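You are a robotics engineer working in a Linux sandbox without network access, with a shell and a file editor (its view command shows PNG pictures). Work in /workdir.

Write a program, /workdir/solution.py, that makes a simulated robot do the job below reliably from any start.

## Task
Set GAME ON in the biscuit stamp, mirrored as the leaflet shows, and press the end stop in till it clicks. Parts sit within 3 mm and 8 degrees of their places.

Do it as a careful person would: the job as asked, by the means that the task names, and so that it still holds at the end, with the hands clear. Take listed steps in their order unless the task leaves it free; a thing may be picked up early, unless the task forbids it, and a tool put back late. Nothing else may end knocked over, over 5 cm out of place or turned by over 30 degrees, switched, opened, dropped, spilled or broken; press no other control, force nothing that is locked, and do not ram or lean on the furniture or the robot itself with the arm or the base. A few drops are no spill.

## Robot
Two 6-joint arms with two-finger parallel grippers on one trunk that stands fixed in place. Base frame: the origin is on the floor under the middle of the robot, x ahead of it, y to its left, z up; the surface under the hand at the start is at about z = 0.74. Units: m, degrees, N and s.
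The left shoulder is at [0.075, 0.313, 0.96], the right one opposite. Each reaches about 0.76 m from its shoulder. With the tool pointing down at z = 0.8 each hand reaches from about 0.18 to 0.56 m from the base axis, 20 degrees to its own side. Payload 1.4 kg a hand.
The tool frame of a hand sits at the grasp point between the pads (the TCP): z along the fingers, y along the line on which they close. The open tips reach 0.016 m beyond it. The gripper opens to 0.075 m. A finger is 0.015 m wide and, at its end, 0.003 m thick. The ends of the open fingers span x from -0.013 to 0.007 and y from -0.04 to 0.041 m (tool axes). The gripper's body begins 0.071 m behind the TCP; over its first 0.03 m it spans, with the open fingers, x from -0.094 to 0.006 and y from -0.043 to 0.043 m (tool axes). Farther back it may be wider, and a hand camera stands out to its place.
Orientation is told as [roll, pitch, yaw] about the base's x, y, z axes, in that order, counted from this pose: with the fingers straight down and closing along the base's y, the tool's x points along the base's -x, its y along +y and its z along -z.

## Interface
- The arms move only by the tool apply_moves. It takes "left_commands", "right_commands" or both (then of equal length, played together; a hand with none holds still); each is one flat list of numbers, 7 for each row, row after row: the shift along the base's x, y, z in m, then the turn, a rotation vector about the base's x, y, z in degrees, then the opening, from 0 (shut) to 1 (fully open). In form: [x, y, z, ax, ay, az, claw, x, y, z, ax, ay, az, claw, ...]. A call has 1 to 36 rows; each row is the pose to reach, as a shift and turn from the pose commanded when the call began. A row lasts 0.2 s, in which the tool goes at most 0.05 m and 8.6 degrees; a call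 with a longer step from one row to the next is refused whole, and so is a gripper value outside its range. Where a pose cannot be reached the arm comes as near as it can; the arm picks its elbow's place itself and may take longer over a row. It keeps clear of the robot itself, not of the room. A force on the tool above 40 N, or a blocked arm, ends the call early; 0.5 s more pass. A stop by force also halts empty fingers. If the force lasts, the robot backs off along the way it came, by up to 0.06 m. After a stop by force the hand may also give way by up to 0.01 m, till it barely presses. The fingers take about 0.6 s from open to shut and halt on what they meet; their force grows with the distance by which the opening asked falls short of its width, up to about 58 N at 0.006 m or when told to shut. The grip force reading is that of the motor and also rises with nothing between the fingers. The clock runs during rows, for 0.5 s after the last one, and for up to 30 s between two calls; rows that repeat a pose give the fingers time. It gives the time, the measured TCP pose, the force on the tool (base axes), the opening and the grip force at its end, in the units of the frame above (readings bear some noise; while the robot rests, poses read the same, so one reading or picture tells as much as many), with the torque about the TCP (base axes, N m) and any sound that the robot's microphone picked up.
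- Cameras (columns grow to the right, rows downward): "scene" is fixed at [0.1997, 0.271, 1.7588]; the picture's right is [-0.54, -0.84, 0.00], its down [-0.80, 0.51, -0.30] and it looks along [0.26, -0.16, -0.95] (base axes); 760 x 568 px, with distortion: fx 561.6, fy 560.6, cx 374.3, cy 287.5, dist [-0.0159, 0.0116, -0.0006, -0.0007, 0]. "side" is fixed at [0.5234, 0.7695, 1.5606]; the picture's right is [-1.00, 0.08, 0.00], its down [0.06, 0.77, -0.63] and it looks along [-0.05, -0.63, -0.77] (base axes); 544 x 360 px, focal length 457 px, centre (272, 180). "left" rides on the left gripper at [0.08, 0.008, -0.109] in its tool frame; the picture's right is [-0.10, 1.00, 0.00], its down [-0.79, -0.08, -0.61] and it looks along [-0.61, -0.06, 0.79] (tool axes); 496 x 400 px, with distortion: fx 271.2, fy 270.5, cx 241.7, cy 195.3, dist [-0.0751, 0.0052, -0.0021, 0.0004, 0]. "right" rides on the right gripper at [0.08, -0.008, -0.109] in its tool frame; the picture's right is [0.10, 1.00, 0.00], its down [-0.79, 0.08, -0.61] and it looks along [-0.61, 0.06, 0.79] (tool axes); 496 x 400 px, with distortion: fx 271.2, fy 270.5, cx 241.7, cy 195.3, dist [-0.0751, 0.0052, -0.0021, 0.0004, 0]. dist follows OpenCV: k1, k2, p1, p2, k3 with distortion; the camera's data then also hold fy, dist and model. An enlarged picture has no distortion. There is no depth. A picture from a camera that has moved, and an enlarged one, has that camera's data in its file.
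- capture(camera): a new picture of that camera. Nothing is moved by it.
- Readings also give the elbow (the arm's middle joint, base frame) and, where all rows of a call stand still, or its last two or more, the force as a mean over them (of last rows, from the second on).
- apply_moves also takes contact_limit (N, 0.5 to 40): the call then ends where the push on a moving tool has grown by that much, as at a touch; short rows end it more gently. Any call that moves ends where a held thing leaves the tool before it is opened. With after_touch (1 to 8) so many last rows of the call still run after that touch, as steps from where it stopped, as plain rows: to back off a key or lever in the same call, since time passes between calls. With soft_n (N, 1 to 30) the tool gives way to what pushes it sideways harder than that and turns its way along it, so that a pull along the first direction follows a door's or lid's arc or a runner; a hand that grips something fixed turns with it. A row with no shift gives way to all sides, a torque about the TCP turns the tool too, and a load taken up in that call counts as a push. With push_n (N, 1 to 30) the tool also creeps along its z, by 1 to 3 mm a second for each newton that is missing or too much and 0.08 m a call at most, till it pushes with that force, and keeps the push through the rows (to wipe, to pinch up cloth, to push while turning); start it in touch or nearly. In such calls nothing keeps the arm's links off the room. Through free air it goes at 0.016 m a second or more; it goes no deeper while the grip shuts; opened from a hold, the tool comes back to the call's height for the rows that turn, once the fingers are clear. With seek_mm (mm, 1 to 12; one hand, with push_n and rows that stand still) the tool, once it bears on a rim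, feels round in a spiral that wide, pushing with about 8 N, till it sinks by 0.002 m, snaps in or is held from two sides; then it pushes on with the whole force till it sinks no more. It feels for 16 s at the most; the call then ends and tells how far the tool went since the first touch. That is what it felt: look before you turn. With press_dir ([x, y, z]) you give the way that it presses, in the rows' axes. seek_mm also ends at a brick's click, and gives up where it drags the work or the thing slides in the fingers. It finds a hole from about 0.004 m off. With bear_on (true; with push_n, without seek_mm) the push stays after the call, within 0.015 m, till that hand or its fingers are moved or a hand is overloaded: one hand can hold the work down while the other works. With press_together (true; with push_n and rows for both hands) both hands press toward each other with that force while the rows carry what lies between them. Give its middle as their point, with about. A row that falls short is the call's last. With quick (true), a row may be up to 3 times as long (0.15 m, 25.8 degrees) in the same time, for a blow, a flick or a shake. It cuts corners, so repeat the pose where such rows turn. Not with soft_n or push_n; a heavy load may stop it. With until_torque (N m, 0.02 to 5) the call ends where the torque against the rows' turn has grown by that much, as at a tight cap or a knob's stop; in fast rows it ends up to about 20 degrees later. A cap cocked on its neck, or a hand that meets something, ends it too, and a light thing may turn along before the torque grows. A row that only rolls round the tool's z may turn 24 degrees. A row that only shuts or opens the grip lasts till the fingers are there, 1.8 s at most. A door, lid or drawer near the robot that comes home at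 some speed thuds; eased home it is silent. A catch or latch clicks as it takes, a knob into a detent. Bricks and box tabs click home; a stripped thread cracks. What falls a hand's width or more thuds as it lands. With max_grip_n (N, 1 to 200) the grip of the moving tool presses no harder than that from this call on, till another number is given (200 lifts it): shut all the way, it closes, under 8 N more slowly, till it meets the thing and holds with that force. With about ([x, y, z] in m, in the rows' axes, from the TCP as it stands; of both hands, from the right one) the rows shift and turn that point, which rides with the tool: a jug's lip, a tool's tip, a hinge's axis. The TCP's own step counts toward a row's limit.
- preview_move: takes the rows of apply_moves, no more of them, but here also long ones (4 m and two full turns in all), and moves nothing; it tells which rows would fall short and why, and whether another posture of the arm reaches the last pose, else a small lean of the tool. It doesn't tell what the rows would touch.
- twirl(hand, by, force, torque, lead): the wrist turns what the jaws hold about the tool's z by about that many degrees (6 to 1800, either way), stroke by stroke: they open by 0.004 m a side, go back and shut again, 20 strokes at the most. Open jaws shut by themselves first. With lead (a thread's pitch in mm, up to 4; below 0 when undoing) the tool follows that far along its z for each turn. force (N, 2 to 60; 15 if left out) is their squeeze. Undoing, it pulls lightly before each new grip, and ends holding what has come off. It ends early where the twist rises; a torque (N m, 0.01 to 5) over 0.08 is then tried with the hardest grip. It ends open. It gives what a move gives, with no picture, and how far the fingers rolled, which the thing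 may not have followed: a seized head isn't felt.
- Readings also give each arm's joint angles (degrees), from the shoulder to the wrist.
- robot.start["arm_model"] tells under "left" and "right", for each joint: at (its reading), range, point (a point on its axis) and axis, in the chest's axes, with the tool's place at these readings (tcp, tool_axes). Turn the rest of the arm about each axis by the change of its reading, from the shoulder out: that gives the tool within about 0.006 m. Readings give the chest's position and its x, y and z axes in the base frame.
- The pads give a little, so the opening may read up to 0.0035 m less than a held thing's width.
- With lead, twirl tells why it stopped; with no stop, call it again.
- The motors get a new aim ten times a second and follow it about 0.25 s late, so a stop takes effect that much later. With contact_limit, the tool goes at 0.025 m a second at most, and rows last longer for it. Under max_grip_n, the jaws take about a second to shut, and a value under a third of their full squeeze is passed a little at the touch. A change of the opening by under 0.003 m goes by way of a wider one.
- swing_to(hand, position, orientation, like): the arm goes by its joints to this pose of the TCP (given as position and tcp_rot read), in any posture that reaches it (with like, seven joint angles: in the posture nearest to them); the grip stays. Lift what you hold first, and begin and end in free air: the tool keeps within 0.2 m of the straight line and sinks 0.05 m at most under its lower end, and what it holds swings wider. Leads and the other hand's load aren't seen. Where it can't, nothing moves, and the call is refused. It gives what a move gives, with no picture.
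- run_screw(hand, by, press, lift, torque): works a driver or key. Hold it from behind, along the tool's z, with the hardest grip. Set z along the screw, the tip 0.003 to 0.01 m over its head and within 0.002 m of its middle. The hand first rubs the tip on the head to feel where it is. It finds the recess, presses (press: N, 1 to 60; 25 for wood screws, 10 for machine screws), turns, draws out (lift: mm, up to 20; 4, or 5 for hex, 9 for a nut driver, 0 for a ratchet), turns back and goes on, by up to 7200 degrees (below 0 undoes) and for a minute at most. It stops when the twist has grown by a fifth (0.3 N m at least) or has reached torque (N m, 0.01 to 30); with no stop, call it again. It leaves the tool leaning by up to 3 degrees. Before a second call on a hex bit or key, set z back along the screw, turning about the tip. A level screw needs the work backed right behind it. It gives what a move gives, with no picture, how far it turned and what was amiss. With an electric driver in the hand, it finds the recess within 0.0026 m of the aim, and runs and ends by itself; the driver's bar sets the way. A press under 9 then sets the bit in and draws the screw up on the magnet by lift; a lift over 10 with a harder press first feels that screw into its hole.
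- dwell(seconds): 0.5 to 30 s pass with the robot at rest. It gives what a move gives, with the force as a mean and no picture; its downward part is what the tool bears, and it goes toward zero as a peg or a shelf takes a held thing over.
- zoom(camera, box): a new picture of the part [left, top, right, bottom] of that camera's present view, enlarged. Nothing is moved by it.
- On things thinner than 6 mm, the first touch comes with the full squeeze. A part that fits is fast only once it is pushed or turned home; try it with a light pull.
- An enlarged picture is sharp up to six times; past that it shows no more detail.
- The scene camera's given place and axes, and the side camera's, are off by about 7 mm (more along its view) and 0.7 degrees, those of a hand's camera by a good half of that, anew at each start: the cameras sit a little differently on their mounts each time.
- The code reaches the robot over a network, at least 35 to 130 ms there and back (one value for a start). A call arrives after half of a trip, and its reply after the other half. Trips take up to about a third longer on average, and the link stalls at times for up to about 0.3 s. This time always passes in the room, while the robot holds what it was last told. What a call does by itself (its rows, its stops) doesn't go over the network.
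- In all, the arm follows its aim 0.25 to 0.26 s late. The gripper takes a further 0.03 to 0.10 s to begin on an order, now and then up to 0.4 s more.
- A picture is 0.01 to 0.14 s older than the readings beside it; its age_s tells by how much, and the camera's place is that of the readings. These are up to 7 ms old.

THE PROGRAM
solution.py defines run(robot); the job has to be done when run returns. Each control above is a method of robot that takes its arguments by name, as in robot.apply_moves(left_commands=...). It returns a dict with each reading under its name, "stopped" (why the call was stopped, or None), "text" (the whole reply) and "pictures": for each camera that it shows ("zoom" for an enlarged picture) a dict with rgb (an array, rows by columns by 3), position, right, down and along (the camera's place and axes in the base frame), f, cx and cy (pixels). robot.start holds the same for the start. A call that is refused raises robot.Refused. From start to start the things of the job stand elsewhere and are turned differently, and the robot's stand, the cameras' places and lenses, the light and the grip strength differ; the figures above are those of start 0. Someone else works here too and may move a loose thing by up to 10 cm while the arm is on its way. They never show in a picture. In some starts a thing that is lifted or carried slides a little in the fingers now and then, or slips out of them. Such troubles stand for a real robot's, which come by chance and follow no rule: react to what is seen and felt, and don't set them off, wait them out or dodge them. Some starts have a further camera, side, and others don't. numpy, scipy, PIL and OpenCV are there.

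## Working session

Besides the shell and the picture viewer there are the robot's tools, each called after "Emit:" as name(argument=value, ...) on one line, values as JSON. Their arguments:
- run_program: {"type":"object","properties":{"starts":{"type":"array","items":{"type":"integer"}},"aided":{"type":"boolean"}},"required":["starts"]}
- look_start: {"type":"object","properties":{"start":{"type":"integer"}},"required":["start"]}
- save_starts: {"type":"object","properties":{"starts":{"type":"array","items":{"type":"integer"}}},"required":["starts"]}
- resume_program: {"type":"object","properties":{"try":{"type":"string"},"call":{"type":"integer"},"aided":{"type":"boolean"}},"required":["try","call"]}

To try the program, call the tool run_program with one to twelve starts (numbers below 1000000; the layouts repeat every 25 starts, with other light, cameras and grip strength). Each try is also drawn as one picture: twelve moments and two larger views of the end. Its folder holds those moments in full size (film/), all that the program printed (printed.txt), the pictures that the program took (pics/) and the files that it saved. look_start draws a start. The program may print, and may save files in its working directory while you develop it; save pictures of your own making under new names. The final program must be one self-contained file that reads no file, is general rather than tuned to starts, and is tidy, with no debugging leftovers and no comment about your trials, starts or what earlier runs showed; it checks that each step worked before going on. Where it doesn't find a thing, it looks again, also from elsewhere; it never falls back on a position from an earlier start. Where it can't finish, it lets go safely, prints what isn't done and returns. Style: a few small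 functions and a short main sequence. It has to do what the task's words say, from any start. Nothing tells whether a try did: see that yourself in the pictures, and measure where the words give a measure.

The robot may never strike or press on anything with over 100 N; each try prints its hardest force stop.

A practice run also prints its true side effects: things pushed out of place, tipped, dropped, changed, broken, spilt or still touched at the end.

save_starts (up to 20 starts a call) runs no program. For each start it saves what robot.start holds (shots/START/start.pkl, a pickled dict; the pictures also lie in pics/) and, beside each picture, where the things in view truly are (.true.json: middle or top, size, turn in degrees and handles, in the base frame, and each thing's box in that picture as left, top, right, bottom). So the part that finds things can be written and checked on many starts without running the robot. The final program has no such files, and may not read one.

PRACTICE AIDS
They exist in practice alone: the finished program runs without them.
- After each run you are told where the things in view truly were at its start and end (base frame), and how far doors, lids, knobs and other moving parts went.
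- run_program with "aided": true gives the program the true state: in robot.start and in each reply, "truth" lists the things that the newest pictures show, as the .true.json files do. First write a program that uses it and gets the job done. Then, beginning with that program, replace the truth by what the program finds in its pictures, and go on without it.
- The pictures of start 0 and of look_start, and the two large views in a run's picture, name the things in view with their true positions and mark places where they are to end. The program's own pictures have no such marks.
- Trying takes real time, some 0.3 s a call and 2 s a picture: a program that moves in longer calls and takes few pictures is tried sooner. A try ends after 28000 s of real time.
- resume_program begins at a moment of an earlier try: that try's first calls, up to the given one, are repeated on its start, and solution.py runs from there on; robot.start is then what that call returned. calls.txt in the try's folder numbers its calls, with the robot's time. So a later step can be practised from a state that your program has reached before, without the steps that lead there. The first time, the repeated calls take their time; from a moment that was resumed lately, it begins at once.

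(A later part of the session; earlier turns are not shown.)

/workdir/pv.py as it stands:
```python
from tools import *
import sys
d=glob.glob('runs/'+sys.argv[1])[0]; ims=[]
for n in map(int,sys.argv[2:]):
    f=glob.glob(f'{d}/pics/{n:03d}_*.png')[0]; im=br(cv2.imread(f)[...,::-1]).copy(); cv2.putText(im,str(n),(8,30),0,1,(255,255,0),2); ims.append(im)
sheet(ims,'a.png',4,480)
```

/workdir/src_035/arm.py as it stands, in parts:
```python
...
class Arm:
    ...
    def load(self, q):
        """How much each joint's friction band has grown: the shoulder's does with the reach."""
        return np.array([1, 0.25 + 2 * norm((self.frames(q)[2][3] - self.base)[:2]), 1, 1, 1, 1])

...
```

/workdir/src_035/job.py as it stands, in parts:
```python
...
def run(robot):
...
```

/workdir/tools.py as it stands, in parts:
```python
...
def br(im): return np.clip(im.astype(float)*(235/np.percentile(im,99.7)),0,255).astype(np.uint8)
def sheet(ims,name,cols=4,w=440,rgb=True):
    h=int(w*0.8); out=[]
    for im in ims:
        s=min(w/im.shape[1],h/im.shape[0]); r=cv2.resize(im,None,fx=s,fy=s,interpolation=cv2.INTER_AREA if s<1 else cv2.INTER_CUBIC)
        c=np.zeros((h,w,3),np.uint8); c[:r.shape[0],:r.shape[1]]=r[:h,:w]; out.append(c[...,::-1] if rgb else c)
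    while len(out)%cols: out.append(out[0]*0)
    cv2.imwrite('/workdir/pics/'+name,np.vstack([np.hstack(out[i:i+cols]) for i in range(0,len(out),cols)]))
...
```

```bash
cd /workdir && cat src/vis.py src/see.py
```

```text
# ---------------------------------------------------------------- shapes (in mm)

class Part:
    """A convex piece of one paint."""

    def __init__(self, corners, paint):
        hull = ConvexHull(np.array(corners, float) * MM)
        self.corners, self.paint = hull.points[hull.vertices], paint
        self.planes = np.unique(hull.equations.round(7), axis=0)
        edges = [hull.points[np.delete(facet, k)] for i, facet in enumerate(hull.simplices)
                 for k, other in enumerate(hull.neighbors[i])
                 if other > i and hull.equations[i, :3] @ hull.equations[other, :3] < 0.99]
        counts = [int(norm(b - a) / (2 * MM if norm(b - a) > 0.05 else 0.8 * MM)) for a, b in edges]
        self.marks = np.array([(a + (b - a) * (i + 0.5) / count, (b - a) / norm(b - a))
                               for (a, b), count in zip(edges, counts) for i in range(count)])

    def hit(self, origin, rays):
        """Distances along the rays to this piece (inf at a miss) and the way it faces there."""
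        slope = self.planes[:, :3] @ rays.T + 1e-12
        reach = -(self.planes[:, :3] @ origin + self.planes[:, 3])[:, None] / slope
        entry = np.where(slope < 0, reach, -np.inf)
        near, far = entry.max(0), np.where(slope > 0, reach, np.inf).min(0)
        return np.where((near <= far) & (near > 0), near, np.inf), self.planes[entry.argmax(0), :3]


def box(xs, ys, zs, paint, bevel=0.0):
    corners = np.array(list(itertools.product(xs, ys, zs)), float)
    inward = np.sign(corners.mean(0) - corners) * bevel
    return Part(np.vstack([corners + inward * (1 - axis) for axis in (X, Y, Z)]), paint)


def prism(outline, span, axis, paint):
    return Part([np.insert(np.array(corner, float), axis, end) for corner in outline for end in span], paint)


GLYPHS = {"N": "10001 11001 11001 10101 10011 10011 10001", "O": "01110 10001 10001 10001 10001 10001 01110",
          "E": "11111 10000 10000 11110 10000 10000 11111", "M": "10001 11011 10101 10101 10001 10001 10001",
          "A": "01110 10001 10001 11111 10001 10001 10001", "G": "01110 10001 10000 10111 10001 10001 01111"}


def tile_shape(name):
    """A tile or the end stop; a letter is mirrored, with its head toward y."""
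    if name == "stop":
        return [box((-12, 12), (-15, 15), (0, 7), name, 1), box((-12, 12), (-8.9, 8.9), (5, 18), name, 1)]
    foot = [(a * x, b * y) for a in (-1, 1) for b in (-1, 1) for x, y in ((10, 13.8), (8.8, 15))]
    parts = [prism(foot, (0, 2.6), 2, name), box((-10, 10), (-11, 11), (2.6, 18), name, 0.5)]
    for row, dots in enumerate(GLYPHS.get(name, "").split()):
        for run in re.finditer("1+", dots):
            parts.append(box((2.5 - np.array(run.span())) * 3, (np.array([3.5, 2.5]) - row) * 2.71, (18, 21), "letter"))
    return parts


def stamp_shape():
    """The stamp, with its bay toward x."""
    parts = [box((-100, 100), (-26, 26), (0, 14), "wood", 1.5), box((-89, 89), (-20.65, 20.65), (14, 17), "white"),
             prism([(84, 17), (89, 17), (89, 24.4), (85.8, 24.4), (84, 22.6)], (-20.65, 20.65), 1, "white")]
    for s in (-1, 1):
        bay_wall = np.array([(15.7, 17), (20.65, 17), (20.65, 24.4), (17.5, 24.4), (15.7, 22.6)]) * (s, 1)
        lip = np.array([(-84, 15.7), (57.8, 15.7), (57.8, 13.05), (53.8, 11.55), (-84, 11.55)]) * (1, s)
        parts += [box((-84, 57.8), (s * 15.7, s * 20.65), (17, 24.4), "white"),
                  prism(bay_wall, (57.8, 84), 0, "white"), prism(lip, (21.5, 24.4), 2, "white")]
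    return parts + [box((-89, -84), (-20.65, 20.65), (17, 32), "white")]


TIP = np.array([(6, 0, 16), (6, 2.3, 16), (6, 2.9, 15.4), (-4.7, 0, 16), (-4.7, 2.3, 16),
                (6, 0, -4), (6, 6.3, -4), (-25.3, 0, -4), (-25.3, 2, -4)])
SHANK = np.vstack([TIP[5:], [(6, 0, -50), (6, 24, -50), (-66, 0, -50), (-66, 6, -50)]])


def finger_shape(gap, pieces=(TIP, SHANK)):
    return [Part((piece + gap / MM / 2 * Y) * (1, s, 1), "finger") for piece in pieces for s in (-1, 1)]


ORDER = ("N", "O", "blank", "E", "M", "A", "G", "stop")
LEAFLET = Part([(x, s * y, z) for x, y, z in ((0, 210, 0), (148, 210, 265), (193, 170, 0)) for s in (-1, 1)], "white")
BEYOND = box((100, 400), (-200, 200), (-1, 0), "white")
RIM = box((-13, 13), (-16, 16), (0, 7.5), "wood")
SHAPES = {name: tile_shape(name) for name in ORDER} | {"stamp": stamp_shape(), "leaflet": [LEAFLET]}


# ---------------------------------------------------------------- pictures

HUES = {name: np.reshape(pale_and_deep, (2, 2)) for name, pale_and_deep in {
    "N": (0.2, -0.33, 0.42, -0.68), "O": (-0.3, -0.27, -0.65, -0.5), "E": (-0.38, 0.47, -0.85, 0.95),
    "M": (0.5, -0.18, 0.88, -0.38), "A": (0.53, 0.55, 0.74, 1.6), "G": (0.8, 0.13, 1.4, 0.3),
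    "stop": (0.16, 0.88, 0.23, 1.7), "teal": (-0.8, 0.04, -1.05, 0.05), "wood": (0.35, 0.4, 0.4, 0.5),
    "table": (0.18, 0.39, 0.21, 0.45), "white": (0.02, 0.09, 0.03, 0.1)}.items()}
UNLIT = {"white": np.array([(0.02, 0.09), (0.08, 0.25)]), "wood": np.array([(0.18, 0.21), (0.4, 0.5)])}
DARK = ("blank", "finger")


def hue(rgb):
    """The ratios of red to green and of green to blue, for colours measured against the table's brightness."""
    logs = np.log(np.maximum(rgb, 0) + 0.04)
    return logs[..., :2] - logs[..., 1:]


def ramp(value, low, high):
    return np.clip((value - low) / (high - low), 0, 1)


def fill(image, pixels, value):
    cv2.fillConvexPoly(image, cv2.convexHull((pixels * 16).astype(np.int32)), value, shift=4)


class View:
    """A picture without distortion, scaled to the table's brightness, and the place of its camera."""

    def __init__(self, picture, T=None, wide=None):
        rgb, self.f, self.centre = picture["rgb"], picture["f"], np.array([picture["cx"], picture["cy"]]) - 0.5
        axes = np.array([picture[key] for key in ("right", "down", "along")]).T
        self.T = pose(turn(turn_vector(axes)), picture["position"]) if T is None else T
        if "dist" in picture:
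            lens = lambda fy: np.array([[self.f, 0, self.centre[0]], [0, fy, self.centre[1]], [0, 0, 1]])
            rgb = cv2.undistort(rgb, lens(picture["fy"]), np.array(picture["dist"], float), None, lens(self.f))
        self.rgb = cv2.GaussianBlur(rgb.astype(np.float32), (0, 0), 0.6)
        self.cast, self.light = (wide.cast, wide.light) if wide else self.first_tone()
        sample = self.rgb[::4, ::4].reshape(-1, 3)
        tints = hue(sample / max(np.percentile(sample, 70), 1)) - HUES["table"][0]
        table = np.linalg.norm(tints - self.cast, axis=1) < 0.15
        if table.mean() > 0.1:
            self.cast, self.light = np.median(tints[table], axis=0), np.median(sample[table].mean(1))
        self.rgb /= np.float32(self.light)

    def first_tone(self):
        """A first guess at the colour cast and the light, from the warmer colours where the table lies."""
        rgb = np.vstack([*self.sample(self.project(GRID[::3, ::3])), *self.rgb[::40, ::40]])
        light = max(np.nanpercentile(rgb, 70), 1)
        return np.nanpercentile(hue(rgb / light), 70, axis=0) - HUES["table"][0], light

    def project(self, points):
        p = apply(inv(self.T), points)
        return self.centre + self.f * p[..., :2] / np.maximum(p[..., 2:], 0.02)

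    def rays(self, pixels):
        flat = (np.asarray(pixels) - self.centre) / self.f
        return np.concatenate([flat, np.ones_like(flat[..., :1])], -1) @ self.T[:3, :3].T

    def on_level(self, points, height):
        """Where these points seem to lie on a level plane."""
        eye = self.T[:3, 3]
        return eye + (points - eye) * (height - eye[2]) / np.minimum(points[..., 2:] - eye[2], -MM)

    def sample(self, pixels):
        """The colours at these pixels; nan outside the picture."""
        pixels = pixels.astype(np.float32)
        return cv2.remap(self.rgb, pixels[..., 0], pixels[..., 1], cv2.INTER_LINEAR, borderValue=(np.nan,) * 3)

    def without(self, shapes):
        """This view with nan where these shapes are."""
        view = copy.deepcopy(self)
        for part, T in placed(shapes):
            fill(view.rgb, self.project(apply(T, part.corners)), (np.nan,) * 3)
        return view

    def likeness(self, rgb, paint, lit=True):
        """From 0 to 1, how much these colours look like a paint. Unlit white takes some of the table's tint."""
        shade, tint = rgb.mean(-1), hue(rgb) - self.cast
        if paint in DARK:
            return np.nan_to_num(ramp(shade, 0.68, 0.36) * ramp(np.linalg.norm(tint - (0.05, 0.1), axis=-1), 0.5, 0.35))
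        paint = "white" if paint == "letter" else paint
        away = {}
        for name, (pale, deep) in (HUES if lit else HUES | UNLIT).items():
            depth = np.clip((tint - pale) @ (deep - pale) / norm(deep - pale) ** 2, 0, 1)
            away[name] = np.linalg.norm(tint - pale - depth[..., None] * (deep - pale), axis=-1)
        lead = away.pop(paint) - np.min(list(away.values()), axis=0)
        bright = ramp(shade, 0.45, 0.7) if paint == "white" and lit else 1
        return np.nan_to_num(ramp(lead, 0.08, -0.08) * bright)


# ---------------------------------------------------------------- fitting shapes to pictures

def placed(shapes):
    return [(part, T) for parts, T in shapes for part in parts]


def corners_of(parts):
    return np.vstack([part.corners for part in parts])


def search(view, parts, T, radius, yaws, grain, riders=()):
    """The best match near T of a shape and of what rides on it, by painted areas as seen on a level plane."""
    pieces = [(part.paint, apply(at, part.corners)) for part, at in placed([(parts, pose()), *riders])]
    corners = apply(T, corners_of(parts))
    middle = (corners.min(0) + corners.max(0)) / 2
    size, level = np.linalg.norm((corners - middle)[:, :2], axis=1).max(), middle[2] + 0.2 * np.ptp(corners[:, 2])
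    slant = norm((view.T[:3, 3] - middle)[:2]) / (view.T[2, 3] - level)
    if T[:3, 2] @ (view.T[:3, 3] - middle) < 0:
        pieces.reverse()
    half, slack = int((size + 0.006 + 0.016 * min(abs(slant), 3)) / grain), int(radius / grain)
    steps = np.arange(-half - slack, half + slack + 1) * grain
    grid = np.stack([*np.meshgrid(middle[0] + steps, middle[1] + steps), np.full((len(steps),) * 2, level)], -1)
    rgb = view.sample(view.project(grid))
    paints = list(dict.fromkeys(paint for paint, _ in pieces))
    masks = [view.likeness(rgb, paint).astype(np.float32) for paint in paints]
    weights = np.array([1 if any(part.paint == paint for part in parts) else 0.5 for paint in paints])
    shown = np.isfinite(rgb[..., 0]).astype(np.float32)

    def mean_over(mask, area):
        total = lambda image: cv2.matchTemplate(image, area.astype(np.float32), cv2.TM_CCORR)
        return total(mask) / np.maximum(area.sum() if shown.all() else total(shown), 0.4 * area.sum() + 1)

    best = (-np.inf, T)
    for yaw in yaws:
        turned = pose(turn(yaw * Z), middle) @ pose(p=-middle) @ T
        drawn, scores = np.zeros((2 * half + 1,) * 2, np.uint8), []
        for paint, points in pieces:
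            outline = (view.on_level(apply(turned, points), level) - middle)[:, :2] / grain + half
            fill(drawn, outline, paints.index(paint) + 1)
        for k, mask in enumerate(masks):
            inside = drawn == k + 1
            near = cv2.distanceTransform((~inside).astype(np.uint8), cv2.DIST_L2, 3) * grain < 0.002 + 0.06 * size
            outside = (drawn > 0 if paints[k] == "letter" else near) & ~inside
            scores.append(mean_over(mask, inside) - mean_over(mask, outside))
        areas = np.bincount(drawn.ravel(), minlength=len(masks) + 1)[1:]
        score = np.average(scores, axis=0, weights=weights * np.minimum(areas * (grain / 0.008) ** 2, 1) + 1e-6)
        _, top, _, at = cv2.minMaxLoc(score.astype(np.float32))
        if top > best[0]:
            best = (top, moved(turned, np.r_[(np.array(at) - slack) * grain, 0, 0, 0, 0]))
    return best


def first_hits(view, pieces, pixels):
    """For each pixel: how far off the first piece is, which one it is (-1 for none), and the way it faces."""
    rays, count = view.rays(pixels), len(pixels)
    ranges, which, faces = np.full(count, 9.0), np.full(count, -1), np.zeros((count, 3))
    for k, (part, T) in enumerate(pieces):
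        outline = view.project(apply(T, part.corners))
        near = np.flatnonzero(np.all((pixels > outline.min(0) - 1) & (pixels < outline.max(0) + 1), axis=1))
        distance, facing = part.hit(apply(inv(T), view.T[:3, 3]), rays[near] @ T[:3, :3])
        closer = distance < ranges[near]
        ranges[near[closer]], which[near[closer]], faces[near[closer]] = distance[closer], k, facing[closer]
    return ranges, which, faces


def shading(view, parts, T):
    """From 0 to 1, how well a shape's faces account for the light and dark within its outline."""
    outline = view.project(apply(T, corners_of(parts)))
    pixels = np.stack(np.meshgrid(*np.linspace(outline.min(0), outline.max(0), 50).T), -1)
    _, which, faces = first_hits(view, placed([(parts, T)]), pixels.reshape(-1, 2))
    inside = cv2.erode((which >= 0).reshape(50, 50).astype(np.uint8), np.ones((5, 5)), borderValue=0).ravel() > 0
    if not inside.any():
        return 0.0
    logs = np.log(np.nan_to_num(view.sample(pixels)).reshape(-1, 3) + 0.04)
    labels = which + faces @ (0.1, 0.2, 0.4)
    spread = lambda chosen: np.abs(logs[chosen] - np.median(logs[chosen], axis=0)).sum() + 1e-9
    return 1 - sum(spread(inside & (labels == label)) for label in set(labels[inside])) / spread(inside)


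def visible_edges(view, parts, T, others):
    """Points on the visible edges of a shape's main paint, the ways out across them, and which ones are inner edges.
    A tile's top shows no colour when it is seen at a glancing angle."""
    main = next(part.paint for part in parts if part.paint != "wood")
    points, along = np.vstack([part.marks for part in parts if part.paint != "wood"]).transpose(1, 0, 2)
    pixels = view.project(apply(T, points))
    across = (view.project(apply(T, points + along * MM)) - pixels)[:, ::-1] * (1, -1)
    across /= np.linalg.norm(across, axis=1)[:, None] + 1e-9
    depth = apply(inv(view.T) @ T, points)[:, 2]
    aside = across * (0.03 * MM * view.f / depth)[:, None]
    probes = np.vstack([pixels - aside, pixels + aside, pixels])
    ranges, which, faces = first_hits(view, placed([(parts, T), *others]), probes)
    ranges, which, up = (values.reshape(3, -1) for values in (ranges, which, faces[:, 2]))
    hidden = (which >= len(parts)) & ((ranges < depth + 1 * MM) | (main == "white"))
    shown = np.isfinite(view.sample(np.stack([pixels - 4 * across, pixels + 4 * across]))).all((0, 2))
    seen = shown & (depth > 0.03) & (ranges[2] > depth - 0.02 * MM) & ~hidden[0] & ~hidden[1]
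    painted = np.isin(which[:2], [k for k, part in enumerate(parts) if part.paint == main])
    if main == "white":
        (a, b), jump = painted, np.abs(ranges[0] - ranges[1]) > 2 * MM
        top_a = np.where(jump, ranges[0] < ranges[1], up[0] > up[1])
        inner = a & b & (jump | (np.abs(up[0] - up[1]) > 0.5)) & (np.where(top_a, up[0], up[1]) > 0.99)
< truncated lines 273-307 >
...tion = np.clip(0.5 * (right - left) / np.maximum(2 * middle - left - right, 1e-6), -0.5, 0.5)
    return k - reach + fraction, ramp(score[every, k], 0.04, 0.15)


def fit(view, parts, T, doubt, others=(), reaches=(3, 2, 1.2, 0.8, 0.6), prior=None):
    """Refines a pose by the shape's edges; doubt is its spread beforehand, reaches are how far to look, in mm.
    Gives the share of the edges met, taken for the direction in which it is worst, and the pose."""
    prior = T if prior is None else prior
    known = np.diag(1 / np.square(doubt)) if np.ndim(doubt) == 1 else np.linalg.inv(doubt)
    for reach in reaches:
        points, across, inner, paint = visible_edges(view, parts, T, others)
        if len(points) < 12:
            return 0.0, prior
        scale = view.f / np.median(apply(inv(view.T) @ T, points)[:, 2]) * MM
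        begin = view.project(apply(T, points))
        offset, clear = edge_offsets(view, begin, across, inner, paint, max(3, int(round(reach * scale))))
        clear *= ~inner | (reach < 2.5)
        measure = lambda at: np.sum((view.project(apply(at, points)) - begin) * across, axis=1)
        J = np.stack([measure(moved(T, step * 1e-5)) / 1e-5 for step in np.eye(6)], 1)
        floor = max(0.4, 0.12 * scale)
        for width in np.geomspace(max(reach * scale, 2 * floor), max(0.25 * reach * scale, floor), 6):
            miss = offset - measure(T)
            weight = clear / (1 + (miss / width) ** 2) ** 2 / (4 * floor) ** 2
            information = known + J.T @ (J * weight[:, None])
            T = moved(T, np.linalg.solve(information, J.T @ (weight * miss) + known @ difference(prior, T)))
    met = (np.abs(offset - measure(T)) < 3 * floor) & (clear > 0.2)
    ways = J[:, :2] / (np.linalg.norm(J[:, :2], axis=1)[:, None] + 1e-9) * np.where(inner, 0.4, 1)[:, None]
    shares = eigvalsh(ways.T @ (ways * met[:, None]) + 4 * met.mean() * np.eye(2), ways.T @ ways + 4 * np.eye(2))
    return shares[0], T


# ---------------------------------------------------------------- finding the parts

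TABLE, FLOOR, WALL = 0.74, 0.017, 0.0244
GRID = np.stack([*np.meshgrid(np.arange(0.24, 0.78, 0.002), np.arange(-0.54, 0.54, 0.002))], -1)
GRID = np.dstack([GRID, np.full(GRID.shape[:2], TABLE + 0.014)])
CUBE = np.array(list(itertools.product((-1, 1), repeat=3)))
FIXED_DOUBT = np.array([0.02, 0.02, 0.02, 0.7 * DEG, 0.7 * DEG, 10 * DEG])
FALLEN_DOUBT = np.array([0.02, 0.02, 0.003, 5 * DEG, 5 * DEG, 10 * DEG])
LOOKOUT_DOUBT = np.array([0.04, 0.04, 0.03, 2.5 * DEG, 2.5 * DEG, 10 * DEG])
FIRST_DOUBT = np.array([0.01, 0.01, 0.01, 2.5 * DEG, 2.5 * DEG, 6 * DEG])
NEXT_DOUBT = np.array([0.004, 0.004, 0.0025, 0.8 * DEG, 0.8 * DEG, 2 * DEG])
SYMMETRIC = ("N", "O", "blank", "stop")


def slot(name):
    """Where a part ends up along the stamp."""
    return 0.071 if name == "stop" else -0.074 + 0.02 * ORDER.index(name)


def in_stamp(stamp, x, height=0.0):
    return stamp @ pose(p=(x, 0, FLOOR + height))


def in_channel(stamp, name, x):
    """The pose of a part that stands in the channel; the stop rides a little high till it is pressed."""
    return in_stamp(stamp, x, 0.002 * (name == "stop"))


def rested(name, spot, R):
    """The pose of a tile that is turned over by R and lies on a spot."""
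    lowest = (corners_of(SHAPES[name]) @ R[2]).min()
    return spot @ pose(R, (*-0.01 * R[:2, 2], -lowest))


def over_channel(stamp, T):
    x, y, _ = apply(inv(stamp), T[:3, 3])
    return abs(x) < 0.092 and abs(y) < 0.022


def at_lips(stamp, T):
    """Whether a part is at the stretch of the channel that can be entered only through the bay."""
    return over_channel(stamp, T) and apply(inv(stamp), T[:3, 3])[0] < 0.064


def in_bay(name, stamp, T):
    """Whether a part stands on the bay's floor, the right way round."""
    at = inv(stamp) @ T
    along = abs(at[0, 0]) if name in SYMMETRIC else at[0, 0]
    return np.all(np.abs(at[:3, 3] - (0.071, 0, FLOOR)) < (0.007, 0.0035, 0.0045)) and min(along, at[2, 2]) > 0.985


class Camera:
    """A fixed camera, or one that rides on an arm."""

    def __init__(self, robot, name, arm=None):
        self.robot, self.name, self.arm = robot, name, arm
        self.wide = View(robot.start["pictures"][name])
        self.mount = inv(arm.T) @ self.wide.T if arm else None

    def place(self):
        return self.arm.T @ self.mount if self.arm else self.wide.T

    def capture(self):
        self.wide = View(self.robot.capture(camera=self.name)["pictures"][self.name], self.place(), self.wide)
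        return self.wide

    def zoom(self, points):
        """An enlarged picture that holds these points."""
        self.wide.T, size = self.place(), np.array(self.wide.rgb.shape[1::-1])
        pixels = np.clip(self.wide.project(points), 0, size)
        half = size * np.clip(np.max(np.ptp(pixels, axis=0) / size) / 2, 1 / 12, 0.5)
        centre = np.clip((pixels.min(0) + pixels.max(0)) / 2, half, size - half)
        reply = self.robot.zoom(camera=self.name, box=[int(round(v)) for v in (*centre - half, *centre + half)])
        return View(reply["pictures"]["zoom"], self.place(), self.wide)

    def level(self, stamp):
        """Shifts a fixed camera along its view till the stamp stands on the table, and gives the stamp's pose."""
        along = self.wide.T[:3, 2]
        step = np.r_[along * (TABLE - stamp[2, 3]) / along[2] * (self.arm is None), 0, 0, 0]
        self.wide.T = moved(self.wide.T, step)
        return moved(stamp, step)

    def calibrate(self):
        """Corrects where a hand's camera sits, by the open fingertips in its picture."""
        tips, shanks = finger_shape(Arm.SPAN, [TIP]), finger_shape(Arm.SPAN, [SHANK])
        view = self.zoom(apply(self.arm.T, CUBE * (0.01, 0.05, 0.015)))
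        view.T, T, share = self.mount, np.eye(4), 0
        for reaches in ((9, 7, 5, 4, 3), (3, 2, 1.2), (0.8, 0.6, 0.6)):
            share, T = fit(view, tips, T, np.repeat([0.005, 0.4 * DEG], 3), [(shanks, T)], reaches, np.eye(4))
        note("calibrate", self.name, share, T[:3, 3] / MM)  # dbg
        if share > 0.52:
            self.mount = inv(T) @ self.mount
        return share > 0.52


def blobs(view, paint, least, leaflet):
    """Places on the table where a patch of a paint stands out by at least so much, the clearest first.
    The pictures in the leaflet are left out."""
    rgb = view.without([(SHAPES["leaflet"], leaflet)]).sample(view.project(GRID))
    mask = view.likeness(rgb, paint).astype(np.float32)
    strength = cv2.GaussianBlur(mask, (0, 0), 4) - 1.3 * cv2.blur(mask, (35, 35))
    peaks = (strength == cv2.dilate(strength, np.ones((15, 15)))) & (strength > least)
    return GRID[peaks][np.argsort(-strength[peaks])] - 0.014 * Z


def loaded(stamp, tiles):
    """The shapes of the tiles in the stamp; tiles tells where along it each one stands."""
    return [(SHAPES[name], in_channel(stamp, name, x)) for name, x in tiles.items()]


def track_stamp(view, guess, radius, yaws, doubt, tiles, hidden=()):
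    """The best fit of the stamp within a radius and some turns of a guess; one far from it counts for less.
    Its outline may be lost against something white beyond the bay."""
    def refine(T, *stages):
        prior = T
        for reaches in stages:
            share, T = fit(view, SHAPES["stamp"], T, doubt, [*loaded(T, tiles), *hidden], reaches, prior)
        others = [*loaded(T, tiles), *hidden, ([BEYOND], T)]
        share = max(share, fit(view, SHAPES["stamp"], T, doubt, others, (0.6,), prior)[0] - 0.05)
        return share - min(0.02 * norm(difference(T, guess)[:3] / doubt[:3]) ** 2, 0.2), T

    view = view.without(hidden)
    best = refine(guess, (3, 2, 1.2, 0.8, 0.6))
    if best[0] < 0.8:
        riders = [([box((-10, 10), (-11, 11), (7, 19), name)], in_stamp(pose(), x)) for name, x in tiles.items()]
        _, T = search(view, SHAPES["stamp"], guess, radius, yaws, 1.5 * MM, riders)
        for x in (0, -7, 7, -14, 14):
            if best[0] < 0.77:
                best = max(best, refine(T @ pose(p=x * MM * X), (7, 5, 4, 3), (2, 1.2, 0.8, 0.6)), key=first)
    return best


def bay_ahead(view, stamp):
    """How much more the lips over an empty channel break off toward x than at the other end."""
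    xs = np.arange(-76, 77, 2) * MM
    lips = np.array([[(x, y, WALL) for x in xs] for y in (-0.0135, 0.0135)])
    shade = np.nan_to_num(view.sample(view.project(apply(stamp, lips))).mean(-1))
    change = np.minimum(np.abs(shade / (np.median(shade, axis=1)[:, None] + 1e-6) - 1), 1)
    return change[:, xs > 0.06].mean() - change[:, xs < -0.06].mean()


def find_stamp(camera, before, tiles):
    """The stamp's pose, or None. Its ends are told apart by the bay, and later by how it lay before."""
    def look(guess, ends):
        view = camera.zoom(apply(guess, CUBE * (0.11, 0.036, 0.02) + 0.018 * Z))
        starts = [pose(turn((np.arctan2(guess[1, 0], guess[0, 0]) + end) * Z), guess[:3, 3]) for end in ends]
        fits = [track_stamp(view, start, 0.012, np.arange(-6, 7, 1.5) * DEG, FIXED_DOUBT, tiles) for start in starts]
        note("stamp", camera.name, [f[0] for f in fits], [bay_ahead(view, f[1]) for f in fits])  # dbg
        fits = [(share, T) for share, T in fits if before is not None or bay_ahead(view, T) > 0.1]
        return max(fits, key=first, default=(0, None))

    share, T = (0, None) if before is None else look(before, [0])
    if share < 0.7:
        middle = pose(p=(0.46, 0, TABLE))
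        _, guess = search(camera.wide, SHAPES["stamp"], middle, 0.27, np.arange(0, 180, 5) * DEG, 2.5 * MM)
        ends = [0, np.pi] if before is None else [np.pi * (guess[:3, 0] @ before[:3, 0] < 0)]
        share, T = max((share, T), look(guess, ends), key=first)
    return camera.level(T) if share > 0.5 else None


def find_leaflet(view):
    """The pose of the leaflet's foot edge, with x toward its back."""
    T = pose(p=(0.65, 0, TABLE))
    for radius, yaw, grain in ((0.2, 4, 6), (0.04, 1.5, 3), (0.012, 0.5, 2)):
        _, T = search(view, SHAPES["leaflet"], T, radius, np.arange(-3, 4) * yaw * DEG, grain * MM)
    return T


def match_tile(view, name, guess, doubt, others, known=False):
    """How well a tile lying near a guess matches a view, and its pose. A known turn is favoured."""
    def match(T, radius, yaw, *starts):
        score, T = search(view, SHAPES[name], T, radius, (yaw + np.arange(-8, 9, 4)) * DEG, 0.6 * MM)
        share, T = max((fit(view, SHAPES[name], start, doubt, others) for start in (T, *starts)), key=first)
        return score + share, T

    score, T = match(guess, 0.012, 0, *(guess @ pose(p=x * MM * X) for x in (-3, 0, 3))) if known else (0, guess)
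    if score > 1.2:
        return score + 0.4, T
    _, found = search(view, SHAPES[name], guess, 0.012, np.arange(0, 360, 7.5) * DEG, 0.6 * MM)
    yaws = range(0, 180 if name in SYMMETRIC and guess[2, 2] > 0.9 else 360, 90)
    return max([(score + 0.4, T)] + [match(found, 0.006, yaw) for yaw in yaws], key=first)


def match_fallen(view, name, place, upright, stamp, others):
    """The best match of a tile that has fallen over near a place, or onto the stamp.
    It counts for less where the upright pose accounts better for the shading."""
    turns = [turn(90 * DEG * Y), turn((119 if name == "stop" else 105) * DEG * X), turn(np.pi * Y)]
    spot = pose(p=standing_on(view, place, stamp[2, 3] + WALL))
    if over_channel(stamp, spot):
        guesses = [rested(name, spot, R) for R in (np.eye(3), *turns)]
    else:
        guesses = [rested(name, pose(p=place), R) for R in turns]
    matches = [match_tile(view, name, guess, FALLEN_DOUBT, others) for guess in guesses]
    lack = lambda T: max(shading(view, SHAPES[name], upright) - shading(view, SHAPES[name], T), 0)
    return max(((score - 0.15 - 0.7 * lack(T), T) for score, T in matches), key=first)


def standing_on(view, place, height):
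    """Where a tile that seems to stand at a place is, if it really stands at this height."""
    return view.on_level(place + 0.014 * Z, height + 0.014) - 0.014 * Z


def guess_tile(view, place, stamp, put_in):
    """A first guess at the pose of a tile seen at a place: on the table, in the channel or on top of it."""
    inside, on_top = (pose(stamp[:3, :3], standing_on(view, place, stamp[2, 3] + height)) for height in (FLOOR, WALL))
    if not over_channel(stamp, inside):
        return pose(p=place)
    return on_top if at_lips(stamp, inside) and not put_in else inside


def find_tile(camera, name, stamp, leaflet, tiles, last):
    """A tile's pose, on the table or in the stamp, or None. It is looked for first where it was left."""
    others = [(SHAPES["stamp"], stamp), *loaded(stamp, {other: x for other, x in tiles.items() if other != name})]
    places = blobs(camera.wide, name, 0.015, leaflet)[:6]
    guesses = [guess_tile(camera.wide, place, stamp, name in tiles) for place in places]
    if last is not None and last[2, 2] > 0.9:
        guesses = [last] + [guess for guess in guesses if norm((guess - last)[:2, 3]) > 0.008]
    best, looks = (0.9, None), []
    for guess in guesses:
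        inside = over_channel(stamp, guess)
        doubt = LOOKOUT_DOUBT if camera.arm else FIXED_DOUBT * (1, 1, 0.05 if inside else 0.2, 1, 1, 1)
        view = camera.zoom(apply(guess, CUBE * 0.03))
        match = match_tile(view, name, guess, doubt, others, guess is last or inside and name in tiles)
        note("tile", camera.name, name, *match)  # dbg
        best = max(best, match, key=first)
        looks.append((view, standing_on(view, guess[:3, 3], TABLE), match[1]))
        if best[0] > 1.3:
            looks = looks[-1:] * bool(best[0] < 1.6)
            break
    for view, place, upright in looks:
        match = match_fallen(view, name, place, upright, stamp, others)
        note("fallen", camera.name, name, *match)  # dbg
        best = max(best, match, key=first)
    return best[1]


def track_held(view, name, tool, T, others, settled):
    """The share of a held tile's edges that are met, and its pose: T, unless it has clearly slid or turned."""
    axes = np.kron(np.eye(2), tool[:3, :3])
    doubt = lambda slide, spin: axes @ np.diag(np.square([slide, 0.3 * MM, slide, 0.4 * DEG, spin, 0.4 * DEG])) @ axes.T
    share, near = fit(view, SHAPES[name], T, doubt(0.1 * MM, 0.2 * DEG) if settled else doubt(1 * MM, 1 * DEG), others,
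                      (0.6,) if settled else (3, 2, 1.2, 0.8, 0.6))
    best = (share + 0.15, share, T if settled else near)
    for spin, spread in ((0, 0.5), (0, 5), (-8, 5), (8, 5)) if share < 0.6 else ():
        start = moved(T, np.r_[0, 0, 0, spin * DEG * tool[:3, 1]])
        share, far = fit(view, SHAPES[name], start, doubt(3 * MM, spread * DEG), others, (7, 5, 4, 3, 2, 1.2, 0.8, 0.6))
        unlikely = norm(difference(far, T) / np.repeat([14 * MM, 16 * DEG], 3)) ** 2
        best = max(best, (share * (share > 0.55) - unlikely, share, far), key=first)
    return best[1:]
```

```bash
cd /workdir && python3 pv.py 036_start226 174 176 177 178 179 180 181 185 191 195 200 203 212 213 217 219
```

```text
(no output)
```

View /workdir/pics/a.png

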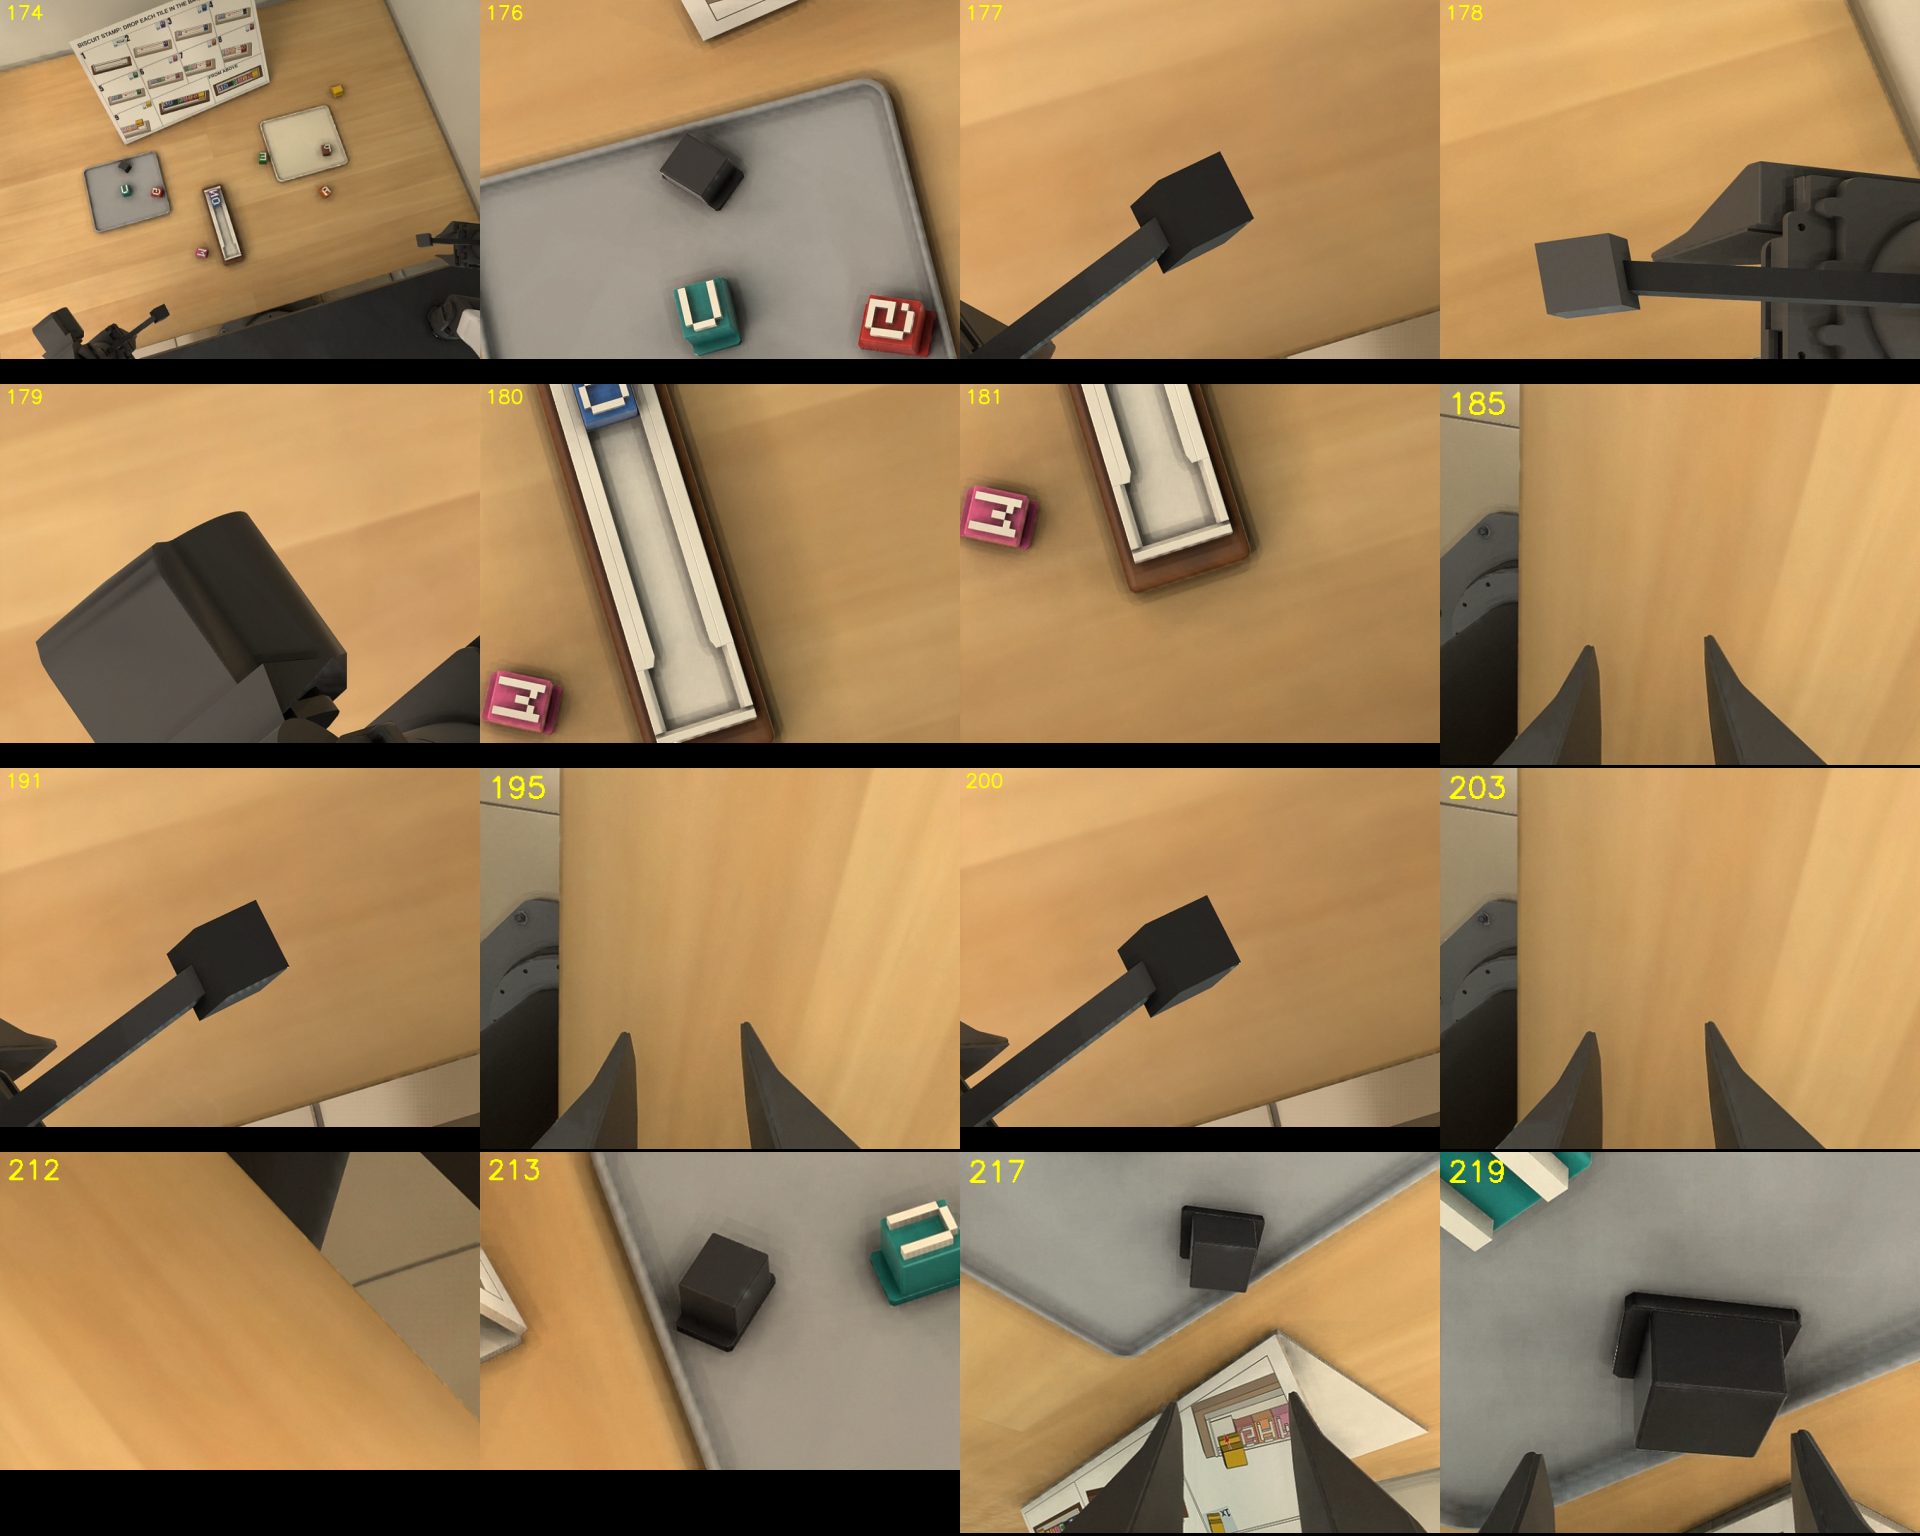

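```bash
cd /workdir && cat > seq.py <<'E'
import sys,glob,os,json
d=glob.glob('runs/'+sys.argv[1])[0]
fs=sorted((x for x in glob.glob(d+'/pics/*.png') if '/000_' not in x),key=lambda x:int(os.path.basename(x).split('_')[0]))
out=[];cur=None
for f in fs:
    n,k=os.path.basename(f)[:-4].split('_'); p=json.load(open(f[:-4]+'.json'))
    if k=='scene': cur=[int(n),[],[]]; out.append(cur)
    elif cur: cur[1 if p['position'][2]>1.3 else 2].append(int(n))
print(' | '.join(f'{a}:{len(b)}f {c if len(c)<3 else str(len(c))+"h-"+str(c[-1])}' for a,b,c in out))
E
python3 seq.py 036_start222; python3 seq.py 036_start227; python3 seq.py 036_start230
```

```text
11:0f [] | 12:2f 8h-47 | 55:2f 9h-90 | 96:2f [] | 99:2f 7h-130 | 137:2f 9h-167 | 172:2f [] | 175:2f 8h-202 | 209:2f 8h-238 | 244:2f [] | 247:2f [252] | 256:3f 3h-273 | 283:2f 8h-311 | 318:2f 7h-344 | 350:2f [] | 353:2f [358, 360] | 379:2f 7h-405 | 411:2f 7h-435 | 441:2f [] | 444:2f 8h-477 | 483:2f 6h-505 | 511:2f [] | 514:2f 9h-548 | 554:2f 5h-573 | 578:2f [] | 581:2f 3h-593 | 604:2f 9h-636 | 643:2f 3h-653 | 661:2f []
11:0f [] | 12:2f 8h-43 | 51:2f 9h-84 | 92:2f [] | 95:2f 4h-117 | 128:2f 8h-154 | 162:2f 8h-189 | 194:2f [] | 197:2f 8h-229 | 236:2f 8h-263 | 270:2f [] | 273:2f 4h-289 | 299:2f 7h-324 | 330:2f 7h-354 | 360:2f [] | 363:2f 4h-385 | 396:2f 8h-425 | 431:2f 7h-454 | 461:3f [] | 465:2f 9h-502 | 508:2f 6h-531 | 540:4f [] | 545:2f 9h-576 | 583:2f 5h-602 | 606:2f [] | 609:2f 3h-624 | 633:2f 5h-649 | 652:1f 6h-675 | 681:2f []
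11:0f [] | 12:2f [18] | 22:3f 9h-65 | 73:2f 9h-105 | 111:2f [] | 114:2f 9h-146 | 154:2f 8h-182 | 188:2f [] | 191:4f 8h-223 | 230:2f 8h-256 | 262:2f [] | 265:2f 4h-279 | 298:2f 8h-326 | 332:2f 7h-357 | 362:2f [] | 365:2f 12h-410 | 417:2f 7h-440 | 446:2f [] | 449:2f 9h-481 | 487:2f 6h-508 | 516:2f [] | 519:2f 9h-551 | 557:2f 5h-576 | 582:2f [] | 585:2f 9h-616 | 623:2f 3h-632 | 641:2f []
```

```bash
cd /workdir && ls runs/036_start227/pics | grep -E '^6[3-5].*png' | tr '\n' ' '; python3 - <<'E'
from tools import *
import glob
ims=[]
def add(run,ns):
    for n in ns:
        f=glob.glob(f'runs/{run}/pics/{n:03d}_*.png')
        if not f: continue
        im=br(cv2.imread(f[0])[...,::-1]).copy(); cv2.putText(im,run[-3:]+' '+str(n),(8,30),0,1,(255,255,0),2); ims.append(im)
add('036_start222',[247,252,256]); add('036_start230',[12,18,22]); add('036_start227',range(636,654))
sheet(ims,'a.png',4,420)
E
```

```text
633_scene.png 634_zoom.png 635_zoom.png 638_zoom.png 640_zoom.png 645_zoom.png 647_zoom.png 649_zoom.png 652_scene.png 653_zoom.png 655_zoom.png 657_zoom.png 
```

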